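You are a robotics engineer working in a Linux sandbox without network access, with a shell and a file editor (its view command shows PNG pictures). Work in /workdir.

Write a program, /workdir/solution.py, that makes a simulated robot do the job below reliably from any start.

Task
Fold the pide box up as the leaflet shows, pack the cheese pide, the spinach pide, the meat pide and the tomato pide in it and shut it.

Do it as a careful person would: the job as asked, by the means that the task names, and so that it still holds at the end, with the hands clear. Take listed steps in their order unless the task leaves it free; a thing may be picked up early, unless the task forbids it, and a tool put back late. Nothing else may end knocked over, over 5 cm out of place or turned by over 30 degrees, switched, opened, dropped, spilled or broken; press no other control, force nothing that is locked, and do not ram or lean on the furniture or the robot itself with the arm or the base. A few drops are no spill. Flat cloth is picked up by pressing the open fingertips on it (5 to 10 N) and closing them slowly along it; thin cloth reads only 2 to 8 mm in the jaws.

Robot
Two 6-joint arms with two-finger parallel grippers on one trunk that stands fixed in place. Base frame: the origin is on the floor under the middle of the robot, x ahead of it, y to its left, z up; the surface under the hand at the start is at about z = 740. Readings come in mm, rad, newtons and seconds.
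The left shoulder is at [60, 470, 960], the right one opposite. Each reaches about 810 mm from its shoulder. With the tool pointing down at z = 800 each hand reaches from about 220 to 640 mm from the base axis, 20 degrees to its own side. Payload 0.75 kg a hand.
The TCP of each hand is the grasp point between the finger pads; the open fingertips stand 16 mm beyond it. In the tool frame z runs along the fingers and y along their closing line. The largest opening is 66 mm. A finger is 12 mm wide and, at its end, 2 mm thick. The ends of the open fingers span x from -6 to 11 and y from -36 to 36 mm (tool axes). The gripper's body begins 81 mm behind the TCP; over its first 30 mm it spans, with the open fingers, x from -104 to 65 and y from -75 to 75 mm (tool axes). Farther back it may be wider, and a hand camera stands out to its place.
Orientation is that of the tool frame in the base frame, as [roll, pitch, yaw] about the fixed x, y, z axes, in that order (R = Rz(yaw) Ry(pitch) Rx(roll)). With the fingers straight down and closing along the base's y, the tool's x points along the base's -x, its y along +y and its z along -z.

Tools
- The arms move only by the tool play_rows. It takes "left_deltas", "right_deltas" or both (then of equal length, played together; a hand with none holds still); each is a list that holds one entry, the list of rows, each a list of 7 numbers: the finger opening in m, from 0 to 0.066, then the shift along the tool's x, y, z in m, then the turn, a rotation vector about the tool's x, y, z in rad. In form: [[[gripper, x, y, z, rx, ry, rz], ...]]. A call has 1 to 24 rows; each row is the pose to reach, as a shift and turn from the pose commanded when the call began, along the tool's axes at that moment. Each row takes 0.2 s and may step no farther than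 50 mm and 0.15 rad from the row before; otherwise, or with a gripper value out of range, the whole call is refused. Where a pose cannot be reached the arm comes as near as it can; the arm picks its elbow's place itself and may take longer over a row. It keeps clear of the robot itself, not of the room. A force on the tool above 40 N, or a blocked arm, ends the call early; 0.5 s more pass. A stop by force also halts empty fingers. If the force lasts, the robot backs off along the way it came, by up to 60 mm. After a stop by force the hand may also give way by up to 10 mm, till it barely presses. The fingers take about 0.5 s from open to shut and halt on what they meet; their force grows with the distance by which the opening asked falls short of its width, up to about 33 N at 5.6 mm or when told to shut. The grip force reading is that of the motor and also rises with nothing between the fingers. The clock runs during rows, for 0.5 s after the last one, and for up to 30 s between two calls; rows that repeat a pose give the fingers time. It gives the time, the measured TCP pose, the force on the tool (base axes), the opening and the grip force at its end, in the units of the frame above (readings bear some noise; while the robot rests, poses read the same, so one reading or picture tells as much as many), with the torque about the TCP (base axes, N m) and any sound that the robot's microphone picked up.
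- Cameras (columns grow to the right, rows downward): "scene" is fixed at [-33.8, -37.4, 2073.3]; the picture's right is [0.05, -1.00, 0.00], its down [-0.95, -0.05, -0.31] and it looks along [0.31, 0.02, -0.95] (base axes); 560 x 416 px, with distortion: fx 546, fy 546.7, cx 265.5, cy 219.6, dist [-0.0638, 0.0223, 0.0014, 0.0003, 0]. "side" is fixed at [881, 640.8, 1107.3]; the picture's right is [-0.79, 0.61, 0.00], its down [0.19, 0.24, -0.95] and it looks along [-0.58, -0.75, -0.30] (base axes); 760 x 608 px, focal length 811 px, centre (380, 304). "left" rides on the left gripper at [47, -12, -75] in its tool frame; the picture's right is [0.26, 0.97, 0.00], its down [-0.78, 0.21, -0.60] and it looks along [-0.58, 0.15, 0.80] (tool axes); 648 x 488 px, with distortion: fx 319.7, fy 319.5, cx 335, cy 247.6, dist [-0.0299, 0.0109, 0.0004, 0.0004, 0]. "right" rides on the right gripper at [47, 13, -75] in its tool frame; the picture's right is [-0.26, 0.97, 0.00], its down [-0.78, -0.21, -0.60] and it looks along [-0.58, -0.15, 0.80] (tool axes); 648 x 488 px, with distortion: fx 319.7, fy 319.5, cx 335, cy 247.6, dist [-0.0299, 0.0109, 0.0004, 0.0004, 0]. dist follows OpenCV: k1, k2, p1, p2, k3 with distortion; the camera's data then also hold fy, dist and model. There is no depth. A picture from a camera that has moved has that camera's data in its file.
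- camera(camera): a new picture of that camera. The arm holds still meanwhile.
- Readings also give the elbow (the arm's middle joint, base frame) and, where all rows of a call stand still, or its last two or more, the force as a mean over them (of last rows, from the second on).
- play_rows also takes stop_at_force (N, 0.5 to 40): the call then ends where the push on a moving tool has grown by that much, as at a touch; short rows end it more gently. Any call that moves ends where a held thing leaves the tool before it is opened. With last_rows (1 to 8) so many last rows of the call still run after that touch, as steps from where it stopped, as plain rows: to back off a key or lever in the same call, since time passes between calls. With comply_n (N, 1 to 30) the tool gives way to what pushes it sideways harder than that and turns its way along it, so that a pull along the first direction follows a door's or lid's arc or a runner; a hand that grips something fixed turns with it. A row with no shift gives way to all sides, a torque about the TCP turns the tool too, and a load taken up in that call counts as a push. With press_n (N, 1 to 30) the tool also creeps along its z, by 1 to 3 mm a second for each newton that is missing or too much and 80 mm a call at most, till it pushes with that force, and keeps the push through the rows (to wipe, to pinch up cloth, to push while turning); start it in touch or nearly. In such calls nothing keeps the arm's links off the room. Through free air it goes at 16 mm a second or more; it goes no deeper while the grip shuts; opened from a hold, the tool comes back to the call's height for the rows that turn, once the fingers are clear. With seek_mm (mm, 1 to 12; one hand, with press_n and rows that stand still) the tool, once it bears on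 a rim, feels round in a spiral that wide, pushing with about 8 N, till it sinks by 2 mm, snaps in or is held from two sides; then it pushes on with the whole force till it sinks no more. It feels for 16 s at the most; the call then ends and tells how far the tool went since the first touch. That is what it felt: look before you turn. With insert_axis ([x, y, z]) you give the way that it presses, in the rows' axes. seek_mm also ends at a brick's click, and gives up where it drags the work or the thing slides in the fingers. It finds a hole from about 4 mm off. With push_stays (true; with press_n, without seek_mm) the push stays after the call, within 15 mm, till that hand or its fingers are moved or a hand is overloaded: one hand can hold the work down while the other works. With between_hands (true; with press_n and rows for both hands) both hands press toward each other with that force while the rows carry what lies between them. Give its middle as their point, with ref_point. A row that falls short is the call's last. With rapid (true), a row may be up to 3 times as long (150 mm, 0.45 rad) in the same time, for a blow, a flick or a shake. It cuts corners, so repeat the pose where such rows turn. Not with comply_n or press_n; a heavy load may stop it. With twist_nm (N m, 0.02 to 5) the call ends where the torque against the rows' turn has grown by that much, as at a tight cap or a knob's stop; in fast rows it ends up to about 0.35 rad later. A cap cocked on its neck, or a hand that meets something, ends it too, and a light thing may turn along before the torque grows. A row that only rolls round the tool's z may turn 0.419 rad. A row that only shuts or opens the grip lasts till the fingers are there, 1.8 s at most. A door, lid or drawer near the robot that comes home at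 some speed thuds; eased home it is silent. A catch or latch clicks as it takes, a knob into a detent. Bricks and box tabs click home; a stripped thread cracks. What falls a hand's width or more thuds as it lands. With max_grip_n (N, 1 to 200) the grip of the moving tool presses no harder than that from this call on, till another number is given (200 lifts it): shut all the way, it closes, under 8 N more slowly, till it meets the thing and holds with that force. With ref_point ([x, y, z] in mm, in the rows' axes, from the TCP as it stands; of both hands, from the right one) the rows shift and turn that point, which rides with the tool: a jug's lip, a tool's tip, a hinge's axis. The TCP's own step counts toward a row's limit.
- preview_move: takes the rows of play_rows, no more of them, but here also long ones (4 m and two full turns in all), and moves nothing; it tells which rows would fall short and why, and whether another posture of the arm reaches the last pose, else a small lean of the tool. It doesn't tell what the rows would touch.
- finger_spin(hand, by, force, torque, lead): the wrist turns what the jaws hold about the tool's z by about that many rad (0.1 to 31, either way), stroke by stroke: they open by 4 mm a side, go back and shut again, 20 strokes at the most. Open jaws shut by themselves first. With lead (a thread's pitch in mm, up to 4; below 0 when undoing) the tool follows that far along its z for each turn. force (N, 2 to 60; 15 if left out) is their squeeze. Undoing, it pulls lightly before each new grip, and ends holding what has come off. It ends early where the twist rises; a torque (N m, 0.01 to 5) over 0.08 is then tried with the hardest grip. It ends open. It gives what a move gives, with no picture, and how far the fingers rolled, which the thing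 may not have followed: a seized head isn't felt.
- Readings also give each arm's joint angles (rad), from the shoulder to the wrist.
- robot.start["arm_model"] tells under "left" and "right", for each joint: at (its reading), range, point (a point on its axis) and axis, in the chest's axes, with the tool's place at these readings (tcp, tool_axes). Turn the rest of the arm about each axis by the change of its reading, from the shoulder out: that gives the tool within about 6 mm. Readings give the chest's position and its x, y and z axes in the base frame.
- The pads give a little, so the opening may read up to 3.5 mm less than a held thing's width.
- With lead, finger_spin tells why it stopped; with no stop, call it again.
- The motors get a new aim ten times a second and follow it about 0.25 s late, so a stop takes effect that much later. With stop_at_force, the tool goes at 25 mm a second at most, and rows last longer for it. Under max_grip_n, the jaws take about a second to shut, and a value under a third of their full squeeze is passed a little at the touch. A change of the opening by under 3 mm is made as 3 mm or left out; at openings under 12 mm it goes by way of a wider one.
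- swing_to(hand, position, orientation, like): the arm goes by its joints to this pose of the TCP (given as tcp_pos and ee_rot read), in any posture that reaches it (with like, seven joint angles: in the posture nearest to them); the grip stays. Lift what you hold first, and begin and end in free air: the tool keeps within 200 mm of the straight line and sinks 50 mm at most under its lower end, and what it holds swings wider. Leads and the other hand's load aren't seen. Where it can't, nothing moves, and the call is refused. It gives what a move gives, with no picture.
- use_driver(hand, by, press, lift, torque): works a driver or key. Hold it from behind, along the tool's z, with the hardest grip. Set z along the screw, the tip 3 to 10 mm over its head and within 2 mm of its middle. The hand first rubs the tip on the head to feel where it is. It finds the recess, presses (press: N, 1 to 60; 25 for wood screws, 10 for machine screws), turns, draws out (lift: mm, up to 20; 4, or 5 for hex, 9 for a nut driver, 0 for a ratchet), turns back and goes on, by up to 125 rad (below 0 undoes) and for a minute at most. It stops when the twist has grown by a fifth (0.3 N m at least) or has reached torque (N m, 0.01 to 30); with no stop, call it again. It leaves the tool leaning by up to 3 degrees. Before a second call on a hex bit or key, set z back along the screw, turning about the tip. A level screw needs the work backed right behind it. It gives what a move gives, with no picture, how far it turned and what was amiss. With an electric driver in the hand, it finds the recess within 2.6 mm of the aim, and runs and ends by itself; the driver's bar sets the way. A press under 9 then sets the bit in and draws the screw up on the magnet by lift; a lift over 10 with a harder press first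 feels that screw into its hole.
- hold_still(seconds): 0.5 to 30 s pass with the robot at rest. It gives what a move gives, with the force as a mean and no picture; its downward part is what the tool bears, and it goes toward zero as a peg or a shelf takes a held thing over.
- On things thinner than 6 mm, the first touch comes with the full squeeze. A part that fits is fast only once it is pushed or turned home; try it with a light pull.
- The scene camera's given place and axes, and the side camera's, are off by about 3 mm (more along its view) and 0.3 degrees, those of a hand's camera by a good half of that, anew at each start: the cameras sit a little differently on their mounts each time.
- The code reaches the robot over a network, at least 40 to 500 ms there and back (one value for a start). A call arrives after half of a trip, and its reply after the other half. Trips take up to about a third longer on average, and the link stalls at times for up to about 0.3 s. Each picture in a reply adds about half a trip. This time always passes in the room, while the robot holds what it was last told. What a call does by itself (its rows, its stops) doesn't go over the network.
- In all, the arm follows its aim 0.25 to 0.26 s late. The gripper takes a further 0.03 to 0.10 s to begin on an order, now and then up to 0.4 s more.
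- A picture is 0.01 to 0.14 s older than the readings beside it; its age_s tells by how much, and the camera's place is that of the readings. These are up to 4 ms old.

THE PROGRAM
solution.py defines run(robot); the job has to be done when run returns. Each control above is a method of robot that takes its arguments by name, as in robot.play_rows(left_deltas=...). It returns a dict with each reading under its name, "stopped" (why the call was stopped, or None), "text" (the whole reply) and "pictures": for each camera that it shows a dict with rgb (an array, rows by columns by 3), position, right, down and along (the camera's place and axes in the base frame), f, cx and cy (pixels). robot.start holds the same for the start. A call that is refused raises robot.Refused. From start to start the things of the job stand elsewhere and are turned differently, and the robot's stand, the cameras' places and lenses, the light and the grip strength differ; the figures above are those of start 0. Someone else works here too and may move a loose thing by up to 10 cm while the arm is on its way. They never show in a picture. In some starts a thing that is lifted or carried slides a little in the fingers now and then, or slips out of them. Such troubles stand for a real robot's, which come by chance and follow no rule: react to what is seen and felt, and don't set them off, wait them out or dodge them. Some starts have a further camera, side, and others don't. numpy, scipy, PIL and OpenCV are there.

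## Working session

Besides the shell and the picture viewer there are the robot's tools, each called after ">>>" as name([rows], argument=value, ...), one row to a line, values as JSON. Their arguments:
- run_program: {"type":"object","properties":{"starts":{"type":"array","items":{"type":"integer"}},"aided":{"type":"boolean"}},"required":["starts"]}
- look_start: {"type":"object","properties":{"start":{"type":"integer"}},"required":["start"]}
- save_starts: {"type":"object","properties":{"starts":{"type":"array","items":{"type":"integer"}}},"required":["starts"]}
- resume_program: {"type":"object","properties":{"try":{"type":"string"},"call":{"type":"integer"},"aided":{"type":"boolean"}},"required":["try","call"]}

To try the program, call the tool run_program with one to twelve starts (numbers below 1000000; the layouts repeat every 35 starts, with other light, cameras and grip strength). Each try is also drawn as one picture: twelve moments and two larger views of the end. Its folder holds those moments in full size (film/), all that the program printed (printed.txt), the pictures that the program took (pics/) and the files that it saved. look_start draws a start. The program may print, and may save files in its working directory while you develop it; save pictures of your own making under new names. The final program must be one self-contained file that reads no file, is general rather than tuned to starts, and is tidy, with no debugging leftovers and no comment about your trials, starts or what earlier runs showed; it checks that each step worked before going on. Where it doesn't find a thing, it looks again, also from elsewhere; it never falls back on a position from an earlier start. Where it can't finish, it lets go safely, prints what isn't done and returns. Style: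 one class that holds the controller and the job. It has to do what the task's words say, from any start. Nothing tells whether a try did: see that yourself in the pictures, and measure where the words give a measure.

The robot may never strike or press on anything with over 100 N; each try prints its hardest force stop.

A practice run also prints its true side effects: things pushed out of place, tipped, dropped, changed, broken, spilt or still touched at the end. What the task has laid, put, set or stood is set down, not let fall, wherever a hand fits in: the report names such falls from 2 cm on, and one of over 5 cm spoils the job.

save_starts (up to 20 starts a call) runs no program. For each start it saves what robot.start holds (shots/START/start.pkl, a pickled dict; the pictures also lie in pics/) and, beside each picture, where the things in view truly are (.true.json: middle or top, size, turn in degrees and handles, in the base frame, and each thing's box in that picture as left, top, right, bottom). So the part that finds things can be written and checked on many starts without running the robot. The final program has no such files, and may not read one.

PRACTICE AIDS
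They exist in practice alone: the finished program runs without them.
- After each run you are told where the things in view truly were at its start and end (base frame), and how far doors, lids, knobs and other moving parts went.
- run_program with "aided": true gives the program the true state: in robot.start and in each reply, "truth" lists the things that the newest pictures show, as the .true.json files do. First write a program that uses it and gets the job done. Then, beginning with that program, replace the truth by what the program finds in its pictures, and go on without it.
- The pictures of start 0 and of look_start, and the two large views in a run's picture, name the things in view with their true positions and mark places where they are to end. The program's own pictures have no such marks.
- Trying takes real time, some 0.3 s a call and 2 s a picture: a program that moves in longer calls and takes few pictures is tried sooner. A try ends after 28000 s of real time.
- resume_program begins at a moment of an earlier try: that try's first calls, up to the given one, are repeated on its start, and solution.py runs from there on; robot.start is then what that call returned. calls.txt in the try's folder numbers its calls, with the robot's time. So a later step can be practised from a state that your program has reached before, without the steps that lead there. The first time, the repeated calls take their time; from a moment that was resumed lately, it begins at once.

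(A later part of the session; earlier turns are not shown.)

```bash
cd /workdir/dev2; cat eyes.py
```

```text
from geo import *


class Eyes:
    def start_estimate(self):
        self.state, spread = np.zeros(STATES), np.full(STATES, 0.15)
        self.mount, self.seen_from = {}, {}
        self.cast = {camera: np.zeros(2) for camera in MOUNT}
        self.tints = {camera: np.zeros(len(TINTS)) for camera in MOUNT}
        for hand in HANDS:
            spread[OFFSET[hand]] = vec(30, 20, 30, 50, 60, 60) / 1000
            spread[DRIFT[hand]] = DRIFT_SIZE
            spread[MOUNT[hand]] = vec(1.7, 1.7, 1.7, 0.003, 0.003, 0.003)
            position, tool = self.read_pose(hand)
            axes, place = told_view(self.reply['pictures'][hand])
            self.mount[hand] = tool.T @ axes, tool.T @ (place - position)
            self.seen_from[hand] = self.joints(hand)
        spread[MOUNT['scene']] = vec(4, 4, 6, 0.006, 0.006, 0.006)
        self.mount['scene'] = told_view(self.reply['pictures']['scene'])
        self.state[BOX] = 330, -30, 0
        self.doubt = np.diag(spread ** 2)

    def forget(self, part, spread, value=None):
        self.doubt[part, :] = self.doubt[:, part] = 0
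        index = np.atleast_1d(np.arange(STATES)[part])
        self.doubt[index, index] = np.square(spread)
        if value is not None:
            self.state[part] = value

    def expect(self, crease, angle, spread=5):
        self.forget(FOLD[crease], spread, angle)

    def folds(self, state=None):
        state = self.state if state is None else state
        return {name: state[i] for name, i in FOLD.items()}

    def box_frame(self, state=None):
        x, y, yaw = (self.state if state is None else state)[BOX]
        return vec(x, y, TABLE), about('z', yaw)

    def error(self, hand, state=None):
        state = self.state if state is None else state
        return state[OFFSET[hand]] + state[DRIFT[hand]]

    def on_mount(self, camera, state):
        axes, place = self.mount[camera]
        error = state[MOUNT[camera]]
        return turn(error[3:]) @ axes, place + error[:3]

    def view(self, picture, state=None):
        state, camera = self.state if state is None else state, picture['camera']
        axes, place = self.on_mount(camera, state)
        if camera == 'scene':
            return axes, place
        position, tool = forward(camera, picture['joints'] + self.error(camera, state))
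        return tool @ axes, position + tool @ place

    def prepare(self, camera, picture):
        """Adds to a picture what the estimates need: the arm's joints and how far each pixel is card-coloured."""
        picture = dict(picture, camera=camera)
        if camera in HANDS:
            axes, place = told_view(picture)
            tool = axes @ self.mount[camera][0].T
            q = picture['joints'] = nudged(camera, self.joints(camera), place - tool @ self.mount[camera][1], tool)
            keep = np.exp(-np.abs(q - self.seen_from[camera]).max() / 0.5)
            self.seen_from[camera], part = q, DRIFT[camera]
            self.state[part] *= keep
            self.doubt[part, :] *= keep
            self.doubt[:, part] *= keep
            self.doubt[part, part] += np.diag(DRIFT_SIZE ** 2) * (1.02 - keep ** 2)
        rgb = cv2.GaussianBlur(picture['rgb'].astype(np.float32), (0, 0), 0.8) + 4
        picture['warmth'], picture['yellowness'] = np.log(rgb[..., 0] / rgb[..., 1]), np.log(rgb[..., 1] / rgb[..., 2])
        picture['light'] = rgb.mean(2) * self.open_view(picture)
        return picture

    def open_view(self, picture):
        """Which pixels the robot's own stand, arms and fingers leave free."""
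        camera, view, (height, width) = picture['camera'], self.view(picture), picture['rgb'].shape[:2]
        pixels = np.stack(np.meshgrid(np.arange(1.5, width, 4), np.arange(1.5, height, 4)), -1)
        way = unit(rays(picture, view, pixels))
        walls = (STAND[:, None] - view[1]) / way
        hidden = np.maximum(walls.min(0).max(1), 0) < walls.max(0).min(1)
        for hand in set(HANDS) - {camera}:
            position, tool, _, (shoulder, _, elbow, wrist, *_) = links(hand, self.joints(hand) + self.error(hand))
            balls = [(a + (b - a) * t, radius) for t in np.linspace(0, 1, 9)
                     for a, b, radius in ((shoulder, elbow, 45), (elbow, wrist, 42), (wrist, position - 70 * tool[:, 2], 42))]
            balls += [(position + tool @ point, radius) for point, radius in gripper_balls(self.opening(hand))]
            for centre, radius in balls:
                ahead = way @ (centre - view[1])
                hidden |= (ahead > 0) & (np.sum((centre - view[1]) ** 2) - ahead ** 2 < (radius + 4) ** 2)
        free = np.uint8(~hidden.reshape(pixels.shape[:2])).repeat(4, 0).repeat(4, 1)[:height, :width].copy()
        if camera in HANDS:
            finger = np.vstack([FINGER_EDGE, [(-27, 6, -55), (21, 26, -42), (16, 4, -45), (5, 40, -45)]])
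            for k in (-1, 1):
                corners = project(picture, self.on_mount(camera, self.state), (finger + [0, self.opening(camera) / 2, 0]) * [1, k, 1])
                hull = cv2.convexHull(np.int32(corners))
                cv2.polylines(cv2.fillConvexPoly(free, hull, 0), [hull], True, 0, 7)
        return free

    def refine(self, state, predict, measured, noise, softness):
        """The state that best fits the measurements and what was known before, its covariance, and the misfits."""
        size = np.sqrt(np.diag(self.doubt))
        misfit = measured - predict(state)
        slope = np.zeros((len(misfit), STATES))
        for i in predict.parts:
            nudge = np.eye(STATES)[i] * (1e-4 if size[i] < 0.1 else 1e-2)
            slope[:, i] = (predict(state + nudge) + misfit - measured) / nudge[i]
        best, left = state, misfit
        for _ in range(4):
            weight = min(1, 40 / max(len(misfit), 1)) / (noise ** 2 + (softness / 3) ** 2 + left ** 2 / 2)
            doubt = np.linalg.solve(np.eye(STATES) + self.doubt @ (slope.T * weight) @ slope, self.doubt)
            best = self.state + doubt @ (slope.T * weight) @ (misfit + slope @ (state - self.state))
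            left = misfit - slope @ (best - state)
        return best, (doubt + doubt.T) / 2, left

    def sight_fingers(self, pictures):
        """Finds how a hand's camera sits on its mount from the outline of the open fingers."""
        hand, lens = pictures[0]['camera'], pictures[0]
        points, directions = along_outline(FINGER_EDGE, 2, 2)
        points = np.vstack([(points + [0, 33, 0]) * [1, k, 1] for k in (-1, 1)])
        directions = np.vstack([directions * [1, k, 1] for k in (-1, 1)])
        layers = [np.log(cv2.GaussianBlur(p['rgb'][..., i].astype(np.float32), (0, 0), 0.8) + 10)
                  for p in pictures for i in range(3)]
        state = self.state
        for span in (16, 10, 6, 3, 2):
            pixels = project(lens, self.on_mount(hand, state), points)
            normal = unit(project(lens, self.on_mount(hand, state), points + directions / 10) - pixels) @ [[0, -1], [1, 0]]
            offsets = np.arange(-span - 1, span + 1.1, 0.5)
            cuts = np.array([sample(layer, pixels[:, None] + offsets[:, None] * normal[:, None]) for layer in layers])
            shift, _ = peak_of(np.abs(cuts[..., 4:] - cuts[..., :-4]).mean(0), offsets[2:-2])

            def predict(trial):
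                return (project(lens, self.on_mount(hand, trial), points) * normal).sum(1)
            predict.parts = range(STATES)[MOUNT[hand]]
            state, doubt, misfit = self.refine(state, predict, (pixels * normal).sum(1) + shift, 0.3, span - 2)
        self.state, self.doubt = state, doubt
        return np.median(np.abs(misfit))

    def panel_frames(self, state):
        origin, axes = self.box_frame(state)
        folds = self.folds(state)
        frames = [placed(name, folds) for name in PANELS]
        return np.array([origin + axes @ shift for shift, _ in frames]), np.array([axes @ fold for _, fold in frames])

    def skyline(self, picture, state):
        """The blank's edges that should show against the table: panel, point, pixel and outward direction."""
        view = self.view(picture, state)
        shifts, turns = self.panel_frames(state)
        axes = turns[RIM_PANEL]
        points = shifts[RIM_PANEL] + np.einsum('nij,nj->ni', axes, RIM_POINT)
        outward = np.einsum('nij,nj->ni', axes, RIM_OUTWARD)
        pixels = project(picture, view, points)
        normal = unit(project(picture, view, points + np.cross(axes[..., 2], outward)) - pixels + 1e-9) @ [[0, -1], [1, 0]]
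        normal *= np.where(((project(picture, view, points + outward) - pixels) * normal).sum(1) < 0, -1, 1)[:, None]
        face = np.sign(((project(picture, view, points + axes[..., 2]) - pixels) * normal).sum(1)) * CARD / 2
        points = points + axes[..., 2] * face[:, None]
        pixels = project(picture, view, points)
        depth = (points - view[1]) @ view[0][:, 2]
        clear = (depth > 40) & (np.abs(pixels - 300).max(1) < 600)
        for distance in (3, 7):
            direction = rays(picture, view, pixels + distance * normal)
            for shift, fold, (_, _, _, outline) in zip(shifts, turns, PANELS.values()):
                start, way = (view[1] - shift) @ fold, direction @ fold
                reach = (CARD / 2 - start[2]) / (way[:, 2] + 1e-9)
                hit = (start + way * reach[:, None])[:, None, :2] - outline
                sides = unit(np.roll(outline, -1, 0) - outline)
                clear &= (reach < 0) | ((hit[..., 1] * sides[:, 0] - hit[..., 0] * sides[:, 1]).min(1) < -0.8)
        return (RIM_PANEL[clear], (RIM_POINT + face[:, None] * UP)[clear], pixels[clear], normal[clear], depth[clear])

    def cardness(self, picture):
        """1 where a pixel has the colour of card, -1 where it has that of the table."""
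        if 'cardness' not in picture:
            grid = np.stack(np.meshgrid(np.arange(190, 480, 6), np.arange(-400, 400, 6), TABLE), -1).reshape(-1, 3)
            pixels = project(picture, self.view(picture), grid)
            warmth, light = sample(picture['warmth'], pixels), sample(picture['light'], pixels)
            shade = 0.25 * np.median(light[light > 0]) if light.any() else 0
            counts = self.tints[picture['camera']]
            counts += np.exp(-((warmth[light > shade, None] - TINTS) / 0.025) ** 2).sum(0)
            paired = np.sqrt(counts) + np.sqrt(np.interp(TINTS - CARD_OVER_TABLE, TINTS, counts))
            picture['tint'] = TINTS[np.argmax(paired * (TINTS > 0.04))]
            picture['cardness'] = np.clip((picture['warmth'] - picture['tint'] + 0.1) / 0.09, -1, 1) * (picture['light'] > shade)
            bare = sample(picture['cardness'], pixels) < -0.99
            if bare.sum() > 300:
                colour = vec(np.median(warmth[bare]), np.median(sample(picture['yellowness'], pixels)[bare]))
                self.cast[picture['camera']] = colour - TABLE_COLOUR
        return picture['cardness']

    def sweep(self, picture, reach, spin):
        """The state with the blank shifted and turned to where its outline fits a picture best."""
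        view, cardness = self.view(picture), self.cardness(picture).astype(np.float32)
        _, _, pixels, normal, depth = self.skyline(picture, self.state)
        if len(pixels) < 10:
            return self.state
        cell = 3 if reach > 40 else 2
        origin, half = self.box_frame()[0], int((420 + reach) / cell)
        rim = at_height(picture, view, pixels, TABLE + 1)
        outward = unit(at_height(picture, view, pixels + normal, TABLE + 1) - rim)
        span = np.arange(-half, half + 1) * cell
        ground = np.stack(np.meshgrid(span, span, 1), -1)[:, :, 0] + origin
        ground = sample(cardness, project(picture, view, ground))
        card, table = (cv2.GaussianBlur(np.clip(k * ground, 0, 1), (0, 0), 1) for k in (1, -1))
        shifts = np.stack(np.meshgrid(*[np.arange(-int(reach / cell), int(reach / cell) + 1)] * 2), -1).reshape(-1, 2)
        best = (-np.inf, None)
        for angle in np.r_[0, steps(0, spin, 1.5), steps(0, -spin, 1.5)]:
            cells = [np.clip(np.rint((rim - origin + k * outward) @ about('z', angle).T / cell)[::2, :2].astype(int)
                             + half + shifts[:, None], 0, 2 * half) @ [1, 2 * half + 1] for k in (-3 * cell, 3 * cell)]
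            score = (card.take(cells[0]) * table.take(cells[1]) - 0.5 * table.take(cells[0])).sum(1)
            score -= 0.002 * (np.linalg.norm(shifts, axis=1) * cell + 3 * abs(angle))
            best = max(best, (score.max(), (*shifts[score.argmax()] * cell, angle)), key=lambda found: found[0])
        state = self.state.copy()
        state[BOX] += best[1]
        return state

    def fit(self, picture, state, span):
        """Fits the blank's outline to a picture. Gives state, covariance, and per panel the edges found and missed."""
        camera, cardness = picture['camera'], self.cardness(picture)
        for span in [s for s in (32, 22, 15, 10, 7) if s <= span] + [5, 3]:
            panel, point, pixels, normal, depth = self.skyline(picture, state)
            offsets = np.arange(-span - 3, span + 3.1, 0.5)
            cuts = pixels[:, None] + offsets[:, None] * normal[:, None]
            warmth, kind = sample(picture['warmth'], cuts, np.nan), sample(cardness, cuts)
            border = (kind[:, :-12] > 0.4) & (kind[:, 12:] < -0.4)
            shift, height = peak_of(np.where(border, np.nan_to_num(warmth[:, 4:-8] - warmth[:, 8:-4]), 0), offsets[6:-6])
            seen = height > 0.05

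            def predict(trial):
                shifts, turns = self.panel_frames(trial)
                points = shifts[panel[seen]] + np.einsum('nij,nj->ni', turns[panel[seen]], point[seen])
                return (project(picture, self.view(picture, trial), points) * normal[seen]).sum(1)
            parts = [MOUNT[camera], BOX] + ([OFFSET[camera], DRIFT[camera]] if camera in HANDS else [])
            predict.parts = [i for part in parts for i in range(STATES)[part]] + list(FOLD.values())
            noise = np.hypot(0.5, 0.3 * picture['f'] / depth[seen])
            state, doubt, misfit = self.refine(state, predict, ((pixels * normal).sum(1) + shift)[seen], noise, span - 3)
        found = np.zeros(len(panel), bool)
        found[seen] = np.abs(misfit) < 2.5 * noise
        inside, outside = (sample(cardness, pixels + k * normal) for k in (-4, 4))
        bare = at_height(picture, self.view(picture, state), pixels + 4 * normal, TABLE)[:, 0] < BOARD_NEAREST
        missed = ~found & ((inside < -0.6) | ((inside > 0.6) & (outside > 0.6) & bare))
        self.debug = pixels, found, missed, misfit  #dev
        return state, doubt, np.bincount(panel[found], minlength=len(PANELS)), np.bincount(panel[missed], minlength=len(PANELS))

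    def filling(self, picture, kind, pixels):
        """1 where pixels have the colour of this pide's filling, -1 where they have another strong colour, else 0."""
        self.cardness(picture)
        colour = np.stack([sample(picture[layer], pixels) for layer in ('warmth', 'yellowness')], -1) - self.cast[picture['camera']]
        hue = np.degrees(np.arctan2(colour[..., 1], colour[..., 0]))
        strong = np.interp(np.linalg.norm(colour, axis=-1), (0.33, 0.45), (0, 1)) * sample(np.float32(picture['light'] > 0), pixels)
        baked = (strong > 0.9) & (np.abs(hue - CRUST_HUE) < 10)
        if baked.sum() > 50:
            hue += CRUST_HUE - np.median(hue[baked])
        return np.float32(np.interp(hue, FILLINGS[kind], (-1, 1, 1, -1)) * strong)

    def match_filling(self, picture, kind, middle, half, cell, floor, yaws):
        """Likeness, place and turn of the spot in a rectangle that looks most like this pide lying on that floor."""
        margin = int(PIDE_SIZE[0] / 2 / cell) + 1
        x, y = (np.arange(-int(size / cell) - margin, int(size / cell) + margin + 1) * cell for size in half)
        grid = np.stack(np.meshgrid(middle[0] + x, middle[1] + y, floor + FILLING_SIZE[2]), -1)[:, :, 0]
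        vote = self.filling(picture, kind, project(picture, self.view(picture), grid))
        local = np.stack(np.meshgrid(*[np.arange(-margin, margin + 1) * cell] * 2), -1)
        best = (-np.inf,)
        for yaw in yaws:
            along = local @ about('z', yaw)[:2, 1::-1]
            core, whole = (np.clip(0.5 + (1 - np.linalg.norm(along / (size[:2] / 2), axis=2)) * size[1] / 2 / cell, 0, 1)
                           for size in (FILLING_SIZE, PIDE_SIZE))
            likeness = cv2.matchTemplate(vote, np.float32(core / core.sum() - (whole - core) / (whole - core).sum()), cv2.TM_CCORR) / 2
            row, column = np.unravel_index(likeness.argmax(), likeness.shape)
            best = max(best, (likeness[row, column], *grid[row + margin, column + margin, :2], yaw))
        return best[0], vec(*best[1:])

    def spot_pide(self, picture, kind, middle, half, floor):
        """Likeness, place and turn of a pide within a rectangle."""
        _, place = self.match_filling(picture, kind, middle, half, 3, floor, range(-90, 90, 10))
        return self.match_filling(picture, kind, place, (8, 8), 1, floor, place[2] + np.arange(-7, 8))
```

```bash
cd /workdir/dev2; sed -n 1,310p job.py
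```

```text
from geo import *


class Job:
    def __init__(self, robot):
        self.robot, self.reply = robot, robot.start
        self.start_arms()
        self.start_estimate()

    def work(self):
        self.find_blank()
        self.calibrate()
        self.mark('calibrated')  #dev
        for side in (FAR, NEAR):
            self.fold_side(side)
        self.fold_front()
        self.roll_front()
        self.seat_tabs()
        self.drag(REAR_WORK_PLACE)
        for side in (FAR, NEAR):
            self.fold_back_ear(side)
        self.raise_lid()
        for side in (FAR, NEAR):
            self.fold_wing(side)
        self.fold_flap()
        for kind, drop, slot in zip(FILLINGS, (30, -10, -5, -21), (76, -76, 33, -21)):
            self.pack(kind, drop, slot)
        self.park(*HANDS)
        self.shut_lid()

    # Looking

    def picture(self, camera):
        reply = self.robot.camera(camera=camera)
        self.log_picture(camera, reply)  #dev
        return self.prepare(camera, reply['pictures'][camera])

    def absorb(self, picture, reach=0, span=10):
        """Takes a picture into the estimate if the blank shows in it within reach of where it is expected."""
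        start = self.sweep(picture, reach, reach / 5) if reach else self.state
        state, doubt, found, missed = self.fit(picture, start, span)
        good = found.sum() >= 15 and missed.sum() < 0.2 * found.sum()
        self.log_fit(picture, state, doubt, found, missed, good)  #dev
        if good:
            self.state, self.doubt = state, doubt
        return good

    def look(self, camera, reach=0, span=10):
        return self.absorb(self.picture(camera), reach, span)

    def loosen(self, shift, spin):
        """Allows for the blank having slid by about so many mm and degrees."""
        self.doubt[BOX, BOX] += np.diag(vec(shift, shift, spin) ** 2)

    def find_blank(self):
        self.forget(BOX, (100, 100, 30), (330, -30, 8))
        return self.absorb(self.prepare('scene', self.reply['pictures']['scene']), 170, 7)

    def calibrate(self):
        """Shows the blank to both hand cameras from several sides, to find where the hands truly are."""
        pictures = [self.prepare(hand, self.reply['pictures'][hand]) for hand in HANDS]
        centre = self.state[BOX][1]
        for x, aside, height, tilt, lean, roll in SURVEY:
            poses = {hand: (vec(x, k * max(k * centre + 120 + k * 60, 50) + k * aside, TABLE + height),
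                            tilted(-k * tilt, lean, k * roll), 66) for hand, k in zip(HANDS, (1, -1))}
            self.play({hand: self.arc(hand, poses[hand]) for hand in HANDS}, free=True)
            pictures += [self.picture(hand) for hand in HANDS]
        for first in range(2):
            self.sight_fingers(pictures[first::2])
        doubt = self.doubt.copy()
        for reach in (90, 0):
            self.doubt = doubt.copy()
            for picture in pictures[2:]:
                self.absorb(picture, reach, 15)

    # Moving and holding the blank

    def shove(self, goal):
        """Slides the blank to a place and turn under a fingertip of each hand."""
        spots, fingers = {'left': vec(20, 215, CARD), 'right': vec(20, -110, CARD)}, {'left': 1, 'right': -1}
        origin, axes = self.box_frame()
        for point in spots.values():
            point += axes[0] * max(0, 280 - origin[0] - axes[0] @ point)
            point[0] = min(point[0], 85)

        def pressing(hand, height=0, push=(0, 0, 0)):
            tool = self.box_frame()[1].T @ tilted(-20 * fingers[hand])
            return self.waypoint(spots[hand] + height * UP, tool, 66, fingers[hand], push)
        self.play({hand: self.arc(hand, pressing(hand, 70)) for hand in HANDS}, free=True)
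        for hand in HANDS:
            self.look(hand)
        self.play({hand: self.line(hand, [pressing(hand, 8)], 20) for hand in HANDS}, free=True)
        self.play({hand: self.line(hand, [pressing(hand, 0, -8 * UP)], 4) for hand in HANDS})
        for _ in range(4):
            start, miss = self.state[BOX].copy(), goal - self.state[BOX]
            if np.abs(miss * (1, 1, 3)).max() < 4:
                break
            spots = {hand: self.fingertip(hand, fingers[hand]) for hand in HANDS}
            shift = vec(*miss[:2], 0) @ about('z', start[2])
            for hand in HANDS: self.status(hand, fingers[hand], 'pressing')  #dev
            waypoints = {hand: [] for hand in HANDS}
            for t in steps(0, 1, 8 / np.linalg.norm(miss * (1, 1, 3))):
                self.state[BOX] = start + t * miss
                for hand in HANDS:
                    drag = unit((shift + np.radians(miss[2]) * np.cross(UP, spots[hand])) * (1, 1, 0))
                    waypoints[hand].append(pressing(hand, 0, 4 * drag - 8 * UP))
            self.play({hand: self.line(hand, waypoints[hand]) for hand in HANDS})
            for hand in HANDS: self.status(hand, fingers[hand], 'dragged')  #dev
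            self.loosen(12, 4)
            self.look('scene', 30, 5)
            for hand in HANDS:
                self.look(hand)
        self.play({hand: self.withdrawal(hand, 70) for hand in HANDS}, free=True)
        self.loosen(2, 1)

    def hold(self, hand, x, y, tool, force=14):
        """Presses the blank to the table with the closed fingertips."""
        tip = vec(x, y, CARD + 1)
        self.fly(hand, self.waypoint(tip + 75 * UP, tool, 0))
        self.move(hand, [self.waypoint(tip + 10 * UP, tool, 0)], 20, free=True)
        self.move(hand, [self.waypoint(tip, tool, 0, push=-force * UP)], 4)
        self.status(hand, 0, 'holds')  #dev

    # Getting hold of a panel that lies flat

    def prise(self, hand, panel, x, lean, peak=42, behind=3, low=0.3):
        """Nips a flat panel between its edge and the card behind its crease, and bends it up far enough to stay off the table."""
        crease, way, edge = extent(panel)
        heel, rest = vec(x, crease - behind * way, CARD), sprung(peak)

        def nip(angle, spare, height=0):
            chord = spot(panel, {panel: angle}, x, edge, low - CARD / 2) - heel
            tool = tilted(way * np.degrees(np.arctan2(chord[2], way * chord[1])), lean)
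            span = min(66, np.linalg.norm(chord) + max(spare, 0))
            position, tool, _, load = self.waypoint(heel + (5 * abs(cos_sin(lean)[1]) + height) * UP, tool, span, -way,
                                                    -20 * UP * (height == 0))
            return position, tool, span + min(spare, 0), load
        self.fly(hand, nip(0, 30, 70))
        self.look(hand)
        self.move(hand, [nip(0, 4, 25)], 20, free=True)
        self.look(hand)
        self.settle(hand, nip(0, 4, 7))
        self.move(hand, [nip(0, 4, 0.5), nip(0, 4)], 4)
        self.status(hand, -way, 'heel'); self.probe(hand)  #dev
        self.move(hand, [nip(0, 0), nip(0, -7)], rest=2, max_grip_n=14)
        self.status(hand, -way, 'nipped'); self.probe(hand)  #dev
        self.move(hand, [nip(angle, -7) for angle in steps(0, peak, 4)])
        self.status(hand, -way, 'peak'); self.peek(hand)  #dev
        self.move(hand, [nip(angle, -7) for angle in steps(peak, rest + 3, 5)] + [nip(rest, spare) for spare in (-1, 4)], max_grip_n=200)
        self.lift(hand, 25, 66)
        self.loosen(4, 2)
        self.expect(panel, rest)

    def scoop(self, hand, panel, x, lean, tilt=35, pinch=True):
        """Slips a finger under a raised edge and closes the jaws on the panel as it lifts it. Gives the depth of the hold."""
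        _, way, edge = extent(panel)
        tool, height = tilted(-way * tilt, lean), spot(panel, self.folds(), x, edge, -CARD / 2)[2]
        rest = min(range(60), key=lambda angle: abs(spot(panel, bent(panel, angle), x, edge, -CARD / 2)[2] - height))
        depth = min(14, (height - 2.5 - 5 * abs(cos_sin(lean)[1])) / -tool[2, 2])

        def under(angle, opening, back=0):
            tip = spot(panel, bent(panel, angle), x, edge, -CARD / 2) + depth * tool[:, 2] + vec(0, way * back, 0)
            return self.waypoint(tip, tool, opening, way)

        def room(angle):
            cos, sin = cos_sin(angle + tilt)
            return (depth * cos + 3) / sin + 7
        position, *others = under(rest, 45, 12)
        self.move(hand, [(position + (depth + 22) * UP, *others)], free=True)
        self.move(hand, [(position, *others)], 10, free=True)
        self.status(hand, way, 'before edge')  #dev
        self.move(hand, [under(rest, 42)] + [under(angle, room(angle)) for angle in steps(rest, 90 - tilt, 7)], 8)
        if pinch:
            self.move(hand, [(*under(90 - tilt, CARD)[:2], 0, np.zeros(6))], rest=1)
        self.status(hand, 0, 'pinched')  #dev
        return depth

    # The folds

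    def fold_side(self, side):
        """Raises a side wall by its front ear, creases it past upright, and turns the ear in."""
        hand, wall, ear = 'right', named(side, 'side'), named(side, 'front ear')
        inward, upright = (20, 84) if side == NEAR else (8, 90)
        self.shove(WORK_PLACE[side])
        self.mark('shoved ' + wall)  #dev
        self.hold('left', -52 * side, 28, tilted(-32))
        self.prise(hand, ear, 131 * side, -side * inward)
        self.look(hand)
        self.mark('prised ' + wall)  #dev
        depth = self.scoop(hand, ear, 136 * side, -side * inward, 35)
        grip = side * (136 - 6 * cos_sin(inward)[1]), extent(ear)[2] + depth - 6

        def held(raised, turned, swung=upright, opening=0, pull=0, back=0):
            folds = {wall: raised, ear: turned}
            axes, (cos, sin) = placed(ear, folds)[1], cos_sin(swung)
            tool = aligned(axes[:, 2], axes @ vec(side * sin, -cos, 0))
            push = pull * placed(wall, {wall: raised + 0.7 * turned})[1][:, 2]
            return self.waypoint(spot(ear, folds, *grip) + (6 - back) * tool[:, 2], tool, opening, push=push)
        self.move(hand, [held(angle, 55, np.interp(angle, (0, 85), (-inward, upright)), pull=5) for angle in steps(0, 85, 5)],
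                  max_grip_n=16)
        self.status(hand, 0, 'wall 85'); self.peek(hand)  #dev
        self.move(hand, [held(93 - angle / 7, angle) for angle in steps(55, 0, 7)] + [held(angle, min(0, 2 * (137 - angle))) for angle in steps(93, 148, 5)],
                  max_grip_n=200)
        self.wait(10)
        self.status(hand, 0, 'wall 140'); self.peek(hand)  #dev
        self.move(hand, [held(angle, min(0, 2 * (137 - angle))) for angle in steps(148, 90, 6)]
                  + [held(max(86, 90 - angle / 8), angle) for angle in steps(0, 158, 8)], spin=8.3)
        self.status(hand, 0, 'ear 150'); self.peek(hand)  #dev
        self.move(hand, [held(np.interp(angle, (88, 120), (91, 86)), angle) for angle in steps(158, 88, 8)]
                  + [held(91, 88, opening=16, back=back) for back in (0, 0, 60)], spin=8.3)
        self.expect(wall, 87, 6)
        self.expect(ear, 84, 10)
        self.loosen(3, 1.5)
        self.lift('left', 70, 66)
        for camera in HANDS:
            self.look(camera, span=15)
        self.mark('folded ' + wall)  #dev

    def fold_front(self):
        """Creases the front wall and its inner wall."""
        hand, panel, x = 'right', 'inner wall', 28
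        edge = extent(panel)[2]
        self.hold('left', -10, 70, tilted(-45), 22)
        self.prise(hand, panel, x, 0, 48)
        self.look(hand)
        self.mark('prised front')  #dev
        depth = self.scoop(hand, panel, x, 0, 35)

        def held(wall, hem, strain=0, opening=0, back=0):
            tool = tilted(90 - wall - hem)
            return self.waypoint(spot(panel, hemmed(wall, hem), x, edge + depth) - back * tool[:, 2], tool, opening,
                                 push=strain * (9 * tool[:, 1] + 5 * tool[:, 2]))
        self.move(hand, [held(34 - 8 * t, 21 + 89 * t, min(1, 3 * t) * 0.7) for t in steps(0, 1, 0.09)])
        self.status(hand, 0, 'hemmed'); self.peek(hand)  #dev
        self.move(hand, [held(wall, 136 - wall) for wall in steps(26, 82, 7)], rest=3)
        self.status(hand, 0, 'raised'); self.peek(hand)  #dev
        self.move(hand, [held(wall, 54) for wall in steps(82, 38, 7)] + [held(38, 54, 0, 14, back) for back in (0, 0, depth + 25)])
        self.peek(hand)  #dev
        self.mark('raised front')  #dev

    def roll_front(self):
        """Stands the front wall up with one finger and rolls its inner wall over the ears with the other."""
        hand, panel, x = 'right', 'inner wall', 36
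        edge = extent(panel)[2]

        def raising(wall, back=0, height=0):
            folds, tool = {'front wall': wall}, tilted(np.interp(wall, (40, 80), (50, 66)))
            return self.waypoint(spot('front wall', folds, x, -122, -CARD / 2) - back * tool[:, 2] + height * UP, tool, 66, -1,
                                 placed('front wall', folds)[1][:, 2] * np.interp(wall, (30, 80), (0, 6)))

        def rolling(hem):
            folds = hemmed(89, hem)
            tip = spot(panel, folds, x, edge + 7, -CARD / 2)
            span = tip[1:] - (-88.5, np.interp(hem, (55, 95, 125, 180), (38, 29, 19, 15)))
            tilt = min(np.degrees(np.arctan2(span[1], span[0])), 0.7 * (178 - hem))
            push = placed(panel, folds)[1][:, 2] * np.interp(hem, (50, 100, 130, 170), (0, 6, 5, 0))
            return self.waypoint(tip, tilted(tilt), span[0] / cos_sin(tilt)[0] - np.interp(hem, (90, 150), (0, 2)), 1,
                                 push + vec(0, np.interp(hem, (50, 100, 130, 170), (5, 5, 7, 3)), 0))
        self.move(hand, [raising(14, 70, 35), raising(14, 70)], 25, free=True)
        self.move(hand, [raising(14)] + [raising(wall) for wall in steps(14, 88, 8)], 15)
        self.status(hand, -1, 'wall up'); self.peek(hand)  #dev
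        for a, b in ((40, 90), (90, 120), (120, 140), (140, 160), (160, 176)):
            self.move(hand, [rolling(hem) for hem in steps(a, b, 6)], 15)
            self.status(hand, 1, f'hem {b}'); self.peek(hand)  #dev
        position, tool, _, load = rolling(180)
        self.move(hand, [(position, tool, 0, load)], rest=2)
        for _ in range(8):
            self.status(hand, 1, 'squeezed'); self.peek(hand)  #dev
            if self.opening(hand) < 11:
                break
            self.wait(3)
        self.mark('squeezed front')  #dev

    def seat_tabs(self):
        """Presses on the top of the pinched front wall till its tabs click into their slots."""
        self.move('right', [(*self.pose('right'), 0, np.zeros(6))], rest=1, max_grip_n=10)
        self.lift('left', 45)
        tool, self.clicked = tilted(-70, 5), False
        self.move('left', [self.waypoint((-80, y, z), tool, 0) for y, z in ((-20, 75), (-91, 63))], free=True)
        self.move('left', [self.waypoint((-80, -91, 53.5), tool, 0, push=-33 * UP)], 4)
        position, axes = self.pose('right')
        self.move('right', [(position, axes, 0, np.r_[-22 * UP, 0, 0, 0])])
        for _ in range(7):
            self.status('right', 1, 'pulling')  #dev
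            self.status('left', 0, 'pressing'); self.peek('right')  #dev
            if self.clicked:
                break
            self.wait(3)
        self.move('right', [(*self.pose('right'), opening, np.zeros(6)) for opening in (0, 0, 24)], max_grip_n=200)
        self.lift('right', 70, 66)
        self.wait(6)
        self.status('left', 0, 'seated'); self.peek('right')  #dev
        self.lift('left', 70, 66)
        for crease in ('front wall', 'wall top', 'inner wall', 'near side', 'far side', 'near front ear', 'far front ear'):
            self.expect(crease, 89.5, 1)
        self.loosen(4, 2)
        for camera in HANDS:
            self.look(camera, span=15)
        self.mark('seated')  #dev

    def drag(self, goal):
        """Takes the tray by its front wall and slides it to a place and turn. The right hand keeps its hold."""
        def astride(height, opening, push=(0, 0, 0)):
            return self.waypoint((20, -83, height), DOWN, opening, push=push)
        self.move('left', [self.waypoint((-60, 30, 150), tilted(-45), 66)], free=True)
        self.fly('left', self.waypoint((0, 200, 150), tilted(-20), 66))
        self.fly('right', astride(110, 66))
        self.look('right')
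        self.move('right', [astride(66, 40), astride(26, 40)], 20, free=True)
        self.move('right', [astride(26, 0)], rest=1)
```

```bash
cd /workdir/dev2; sed -n 311,607p job.py
```

```text
        self.status('right', 0, 'has front wall')  #dev
        start, miss, waypoints = self.state[BOX].copy(), goal - self.state[BOX], []
        for t in steps(0, 1, 12 / max(12, np.linalg.norm(miss * (1, 1, 4)))):
            self.state[BOX] = start + t * miss
            waypoints.append(astride(26, 0))
        self.move('right', waypoints + [astride(26, 0, -5 * UP)])
        self.status('right', 0, 'dragged')  #dev
        self.loosen(4, 2)

    def fold_back_ear(self, side):
        """Takes a back ear from above and turns it into the tray."""
        hand, ear = 'left', named(side, 'back ear')

        def held(angle, opening=0, height=0):
            folds = {**self.folds(), ear: angle}
            tool = about('y', -side * np.interp(angle, (10, 55), (20, 0))) @ aligned(-placed(ear, folds)[1][:, 2], UP)
            return self.waypoint(spot(ear, folds, 138 * side, 121) - height * tool[:, 2], tool, opening)
        self.fly(hand, held(0, 66, 90))
        self.look(hand, 20, 15)
        self.move(hand, [held(0, 40, 35), held(0, 40)], 20, free=True)
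        self.move(hand, [held(angle, 13) for angle in steps(-8, 56, 8)] + [held(56)], spin=8.3, rest=1)
        self.status(hand, 0, 'has ear')  #dev
        self.move(hand, [held(angle) for angle in steps(56, 160, 8)], spin=8.3, rest=3)
        self.status(hand, 0, 'ear peak'); self.peek(hand)  #dev
        self.move(hand, [held(angle) for angle in steps(160, 88, 8)] + [held(88, 16, height) for height in (0, 0, 60)], spin=8.3)
        self.expect(ear, 86, 8)
        self.loosen(2, 1)
        self.lift(hand, 40, 66)
        self.look(hand, span=15)
        self.mark('folded ' + ear)  #dev

    def let_go(self, hand, height=70):
        self.move(hand, [(*self.pose(hand), opening, np.zeros(6)) for opening in (0, 0, 24, 24)])
        self.lift(hand, height, 66)

    def raise_lid(self):
        """Lifts the lid by its flap till the back wall stands against the ears, and lets it sink back."""
        hand, x = 'left', 0
        self.fly(hand, self.waypoint((0, 300, 130), tilted(-15), 66))
        self.let_go('right')
        self.look('right')
        self.hold('right', 0, 0, tilted(18))
        self.prise(hand, 'flap', x, 0)
        self.look(hand)
        self.mark('prised flap')  #dev
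        depth = self.scoop(hand, 'flap', x, 0, pinch=False)

        def behind(angle, back=0):
            tool = tilted(np.interp(angle, (37, 62), (-35, -10)))
            tip = spot('flap', {'back wall': angle, 'flap': 18}, x, extent('flap')[2] - depth, -CARD / 2)
            return self.waypoint(tip - back * tool[:, 2], tool, 50, 1)
        self.peek(hand)  #dev
        self.move(hand, [behind(angle) for angle in steps(37, 98, 5)], 20)
        self.status(hand, 1, 'lid up'); self.peek(hand)  #dev
        self.wait(10)
        self.peek(hand)  #dev
        self.move(hand, [behind(angle) for angle in steps(98, 36, 5)] + [behind(36, 60)], 20)
        self.expect('back wall', 41, 8)
        self.expect('lid', 0, 4)
        self.lift(hand, 20, 66)
        self.look(hand, span=32)
        self.look('scene')
        self.mark('raised lid')  #dev

    def lid_slope(self):
        return self.folds()['back wall'] + 0.75 * self.folds()['lid']

    def fold_wing(self, side):
        """Takes a wing of the open lid by its front corner and turns it in."""
        hand, wing = 'left', named(side, 'wing')
        lid, slope = self.folds()['lid'], self.lid_slope()

        def folds(raised, turned=0):
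            flex = lid + np.clip((raised - slope) / 5, 0, 6)
            return {'back wall': raised - 0.75 * flex, 'lid': flex, wing: turned}

        def held(raised, turned, swung, opening=0, back=0):
            axes, (cos, sin) = placed(wing, folds(raised, turned))[1], cos_sin(swung)
            tool = aligned(-side * axes[:, 2], axes @ vec(side * sin, cos, 0))
            return self.waypoint(spot(wing, folds(raised, turned), 135 * side, 266) + (6 - back) * tool[:, 2], tool, opening)

        def under(raised, opening, back=0):
            tool = self.box_frame()[1].T @ held(64, 0, -10)[1]
            edge = spot(wing, folds(raised), 135 * side, 280, -CARD / 2)
            return self.waypoint(edge + (20 - back) * tool[:, 2], tool, opening, side)
        self.fly(hand, under(slope - 5, 66, 75))
        self.look(hand)
        slope = self.lid_slope()
        self.move(hand, [under(slope - 5, 66)], 20, free=True)
        self.move(hand, [under(raised, np.interp(raised, (slope, 64), (50, 16))) for raised in steps(slope - 5, 64, 5)]
                  + [held(64, 0, -10)] * 2, 20, max_grip_n=16)
        self.status(hand, 0, 'has wing'); self.peek(hand)  #dev
        self.move(hand, [held(64 - turned / 15, turned, np.interp(turned, (0, 136), (-10, 55))) for turned in steps(0, 136, 8)], spin=8.3)
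        self.status(hand, 0, 'wing 120'); self.peek(hand)  #dev
        self.move(hand, [held(55, turned, 55) for turned in steps(136, 156, 6)], max_grip_n=200)
        self.status(hand, 0, 'wing peak'); self.peek(hand)  #dev
        self.wait(10)
        self.status(hand, 0, 'wing peak'); self.peek(hand)  #dev
        self.move(hand, [held(np.interp(turned, (88, 156), (slope + 4, 55)), turned, 55) for turned in steps(156, 88, 8)]
                  + [held(slope + 4, 88, 55, 18, back) for back in (0, 0, 60)], 25, 8.3)
        self.expect(wing, 85, 8)
        self.expect('back wall', slope, 6)
        self.expect('lid', lid, 3)
        self.loosen(2, 1)
        self.lift(hand, 30, 66)
        self.look(hand, span=22)
        self.mark('folded ' + wing)  #dev

    def fold_flap(self):
        """Pinches the flap of the open lid and creases it."""
        hand, lid, slope = 'left', self.folds()['lid'], self.lid_slope()

        def held(raised, turned, opening=0, back=0):
            folds, tool = {'back wall': raised - 0.75 * lid, 'lid': lid, 'flap': turned}, tilted(raised + lid / 4 + turned - 90)
            return self.waypoint(spot('flap', folds, 0, extent('flap')[2] - 19) - back * tool[:, 2], tool, opening)
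        self.fly(hand, held(slope, 18, 66, 75))
        self.look(hand)
        slope = self.lid_slope()
        self.move(hand, [held(slope, 18, 66)], 20, free=True)
        self.move(hand, [held(slope, 18)], rest=1)
        self.status(hand, 0, 'has flap')  #dev
        self.move(hand, [held(slope + t * (28 - slope), 18 + 92 * t) for t in steps(0, 1, 0.08)], rest=2)
        self.status(hand, 0, 'flap peak'); self.peek(hand)  #dev
        self.move(hand, [held(28 + t * (slope - 28), 110 - 55 * t) for t in steps(0, 1, 0.15)]
                  + [held(slope, 55, 30, back) for back in (0, 0, 50)])
        self.expect('flap', 55, 8)
        self.expect('back wall', slope, 6)
        self.expect('lid', lid, 3)
        self.loosen(2, 1)
        self.lift(hand, 30, 66)
        self.look(hand, span=22)
        self.lift('right', 90, 66)
        self.look('right')
        self.mark('folded flap')  #dev

    def shut_lid(self):
        """Pushes the lid over from behind, tucks its flap in behind the front wall and presses it home."""
        slope, finger = self.lid_slope(), tilted(55)

        def folds(angle, flap=0):
            wall = min(89, angle - np.clip((angle - slope) / 5, 0, 10))
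            return {'back wall': wall, 'lid': angle - wall, 'flap': flap}

        def behind(angle, back=0, press=0):
            reach = np.interp(angle, (66, 88, 98, 112, 135), (147, 110, 70, 52, 48))
            tip = spot('lid', folds(angle), 0, extent('lid')[0] + reach, -CARD / 2)
            tilt = np.interp(angle, (88, 112, 150), (-60, -48, -30))
            push = placed('lid', folds(angle))[1][:, 2] * (np.interp(angle, (slope, 90), (0, 200)) / reach + press)
            opening = np.interp(angle, (130, 158, 170), (60, 53, 55))
            return self.waypoint(tip - back * tilted(tilt)[:, 2], tilted(tilt), opening, -1,
                                 push - vec(0, np.interp(angle, (90, 110), (0, 2)), 0))

        def tucking(angle, flap, off=0):
            normal = placed('flap', folds(angle, flap))[1][:, 2]
            return self.waypoint(spot('flap', folds(angle, flap), 0, extent('flap')[0] + 24, -CARD / 2 - off), finger, 0,
                                 push=normal * np.interp(flap, (55, 105), (0, 7)) * (off == 0))
        self.fly('right', self.waypoint((0, -110, 100), finger, 0))
        self.move('right', [self.waypoint((0, -82, 64), finger, 0)], 20, free=True)
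        self.move('right', [self.waypoint((0, -82, 52), finger, 0, push=-14 * UP)], 4)
        self.status('right', 0, 'on wall')  #dev
        position, *others = behind(slope - 8, 45)
        self.fly('left', (position + 70 * UP, *others))
        self.move('left', [behind(slope - 8, 45), behind(slope - 8)], 25, free=True)
        for a, b in ((slope - 8, 98), (98, 125), (125, 142), (142, 158)):
            self.move('left', [behind(angle) for angle in steps(a, b, 4)], 15)
            self.status('left', -1, f'lid {b}'); self.peek()  #dev
        self.mark('lid down')  #dev
        self.move('right', [self.waypoint((0, y, z), finger, 0) for y, z in ((-82, 54), (-95, 60), (-125, 66), (-125, 112))]
                  + [tucking(158, 52, 10)], 20)
        self.move('right', [tucking(158, flap) for flap in steps(46, 110, 6)], 8)
        self.status('right', 0, 'flap pushed'); self.peek()  #dev
        angles = steps(158, 171, 1.5)
        self.play({'left': self.line('left', [behind(angle) for angle in angles]),
                   'right': self.line('right', [tucking(angle, np.interp(angle, (165, 171), (110, 100))) for angle in angles])})
        self.status('right', 0, 'flap in'); self.status('left', -1, 'flap in'); self.peek()  #dev
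        self.mark('flap in')  #dev
        self.move('right', [self.waypoint((0, y, z), finger, 0) for y, z in ((-100, 66), (-100, 100))], 20)
        self.press_shut()

    def press_shut(self):
        """Presses the lid down till it is flush with the front wall, on which the other finger comes to bear."""
        def spanning(height, force=0):
            return self.waypoint((0, -81, height), tilted(8), 20, -1, -force * UP)
        self.move('right', [spanning(100)], 20, free=True)
        self.peek()  #dev
        self.move('right', [spanning(78), spanning(56, 4), spanning(52, 28)], 5)
        self.status('right', -1, 'pressed'); self.peek()  #dev
        self.lift('left', 60, 66)
        self.wait(8)
        self.status('right', -1, 'pressed'); self.peek()  #dev
        self.lift('right', 70, 66)
        self.peek('right')  #dev
        self.park(*HANDS)
        self.peek()  #dev
        self.mark('shut')  #dev

    # The pides. Their places are x, y and the turn of their length away from y.

    def park(self, *hands):
        self.play({hand: self.arc(hand, PARKED[hand]) for hand in hands}, free=True)

    def in_tray(self, place):
        """A pide's place in the box's frame."""
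        origin, axes = self.box_frame()
        return vec(*((vec(*place[:2], TABLE) - origin) @ axes)[:2], (place[2] - self.state[BOX][2] + 90) % 180 - 90)

    def sight_pide(self, picture, kind, middle, half, floor, least):
        likeness, place = self.spot_pide(picture, kind, middle, half, floor)
        self.log_pide(picture, kind, likeness, place, floor)  #dev
        return place if likeness > least else None

    def grip_for(self, place, floor):
        """The hand that reaches a pide most squarely, its axes and fingertips' place in the pide's frame, and their tilt."""
        axes, cramped = about('z', place[2]), np.interp(self.in_tray(place)[0], (185, 215), (-10, 0))
        for effort in np.linspace(0, 2, 21):
            tilt, skew, incline = (np.interp(effort, (0, 1, 2), angles) for angles in ((20, 34, 36), (0, 0, 26), (cramped, cramped, 17)))
            tip = vec(0, 0, 2.5 + 5 * cos_sin(tilt)[1] + 24 * abs(cos_sin(incline)[1]))
            tools = {hand: about('z', -k * skew) @ about('y', -incline) @ tilted(k * tilt, 0, 90 * k) for hand, k in SIGN.items()}
            spans = {hand: np.linalg.norm(vec(*place[:2], floor) + tip - axes @ tool @ (TIP + WRIST * UP) - SHOULDER[hand])
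                     for hand, tool in tools.items()}
            hand = min(spans, key=spans.get)
            if spans[hand] < REACH:
                break
        self.note('   grip', hand, tilt, skew, incline, spans[hand])  #dev
        return hand, tools[hand], tip, tilt

    def pick(self, kind, place, floor):
        """Takes a pide gently across its middle and lifts it."""
        hand, tool, tip, tilt = self.grip_for(place, floor)

        def over(back, opening, aside=0, height=0):
            axes = about('z', place[2])
            return vec(*place[:2], floor + height) + axes @ (tip - tool @ (TIP + vec(-aside, 0, back))), axes @ tool, opening, np.zeros(6)
        self.fly(hand, over(110, 66, 20, 30))
        for back, half in ((70, (110, 110)), (25, (15, 15))):
            picture = self.picture(hand)
            self.sight_pide(picture, kind, place, half, floor - 12, 0.28)  #dev
            place = self.sight_pide(picture, kind, place, half, floor, 0.28)
            self.move(hand, [over(back, 66, back / 4)], free=True)
        self.sight_pide(self.picture(hand), kind, place, half, floor, 0.28)  #dev
        self.settle(hand, over(6, 66))
        self.move(hand, [over(0, 58)], 5)
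        self.status(hand, 0, 'at pide')  #dev
        self.move(hand, [over(0, 0)], rest=3, max_grip_n=4.5)
        self.status(hand, 0, 'has pide'); self.note(self.reply[hand + '_grasp_force'])  #dev
        self.move(hand, [over(0, 0, 0, 15), over(25, 0, 0, 45)], 12, carrying=True)
        self.status(hand, 0, 'lifted'); self.peek(hand); self.note(self.seen.get(kind + ' pide'))  #dev
        return hand, tool, tip, tilt

    def put(self, hand, tool, tip, tilt, x):
        """Carries the pide in a hand round the lid and sets it down in the tray."""
        tool = about('x', -SIGN[hand] * (tilt - 20)) @ tool
        start, clear = self.fingertip(hand), 68 + 62 * cos_sin(tilt - 20)[1]

        def above(x, y, height, opening=0, back=0):
            return self.waypoint(vec(x, y, height) + tip - back * tool[:, 2], tool, opening)
        way = [above(max(start[0] - 40, 175), start[1], clear), above(150, min(start[1], 45), clear), above(x, 4, clear)]
        self.move(hand, way, 25, carrying=True)
        self.status(hand, 0, 'over tray'); self.pides()  #dev
        self.move(hand, [above(x, 4, 30)], 12, carrying=True)
        self.move(hand, [above(x, 4, CARD + 1)], 5)
        self.status(hand, 0, 'set down'); self.pides()  #dev
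        opening = self.opening(hand) + 9
        self.move(hand, [above(x, 4, CARD + 1, opening, back) for back in (0, 0, 0, 35)] + [above(x, 4, CARD + 1, 66, 115)], 15,
                  max_grip_n=200)

    def nudge(self, place, x):
        """Slides a pide sideways along the tray's floor with two fingertips."""
        start, way = self.in_tray(place), np.sign(x - self.in_tray(place)[0])
        lead = way * (26 if way > 0 else 24)

        def beside(x, height, opening=50):
            return self.waypoint((x - lead, start[1], height), DOWN, opening)
        clear = start[0] - way * (7 + 28 * abs(cos_sin(start[2])[1]))
        self.fly('right', beside(clear, 90))
        self.move('right', [beside(clear, CARD + 5)], 15, free=True)
        self.move('right', [beside(x, CARD + 5)], 6)
        self.status('right', 0, 'nudged')  #dev
        self.move('right', [beside(x - way * 5, CARD + 6), beside(x - way * 5, 110, 66)], 20, free=True)

    def pack(self, kind, drop, slot):
        self.park(*HANDS)
        scene = self.picture('scene')
        self.absorb(scene)
        place = self.sight_pide(scene, kind, (500, 0), (260, 480), BOARD, 0.3)
        hand, *grip = self.pick(kind, place, BOARD)
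        self.put(hand, *grip, drop)
        picture = self.picture(hand)
        self.absorb(picture)
        place = self.sight_pide(picture, kind, self.state[BOX], (100, 60), TABLE + CARD, 0.3)
        self.pides()  #dev
        if abs(self.in_tray(place)[0] - slot) > 8:
            if hand == 'left':
                self.park(hand)
            self.nudge(place, slot)
            self.pides()  #dev
        self.mark('packed ' + kind)  #dev
```

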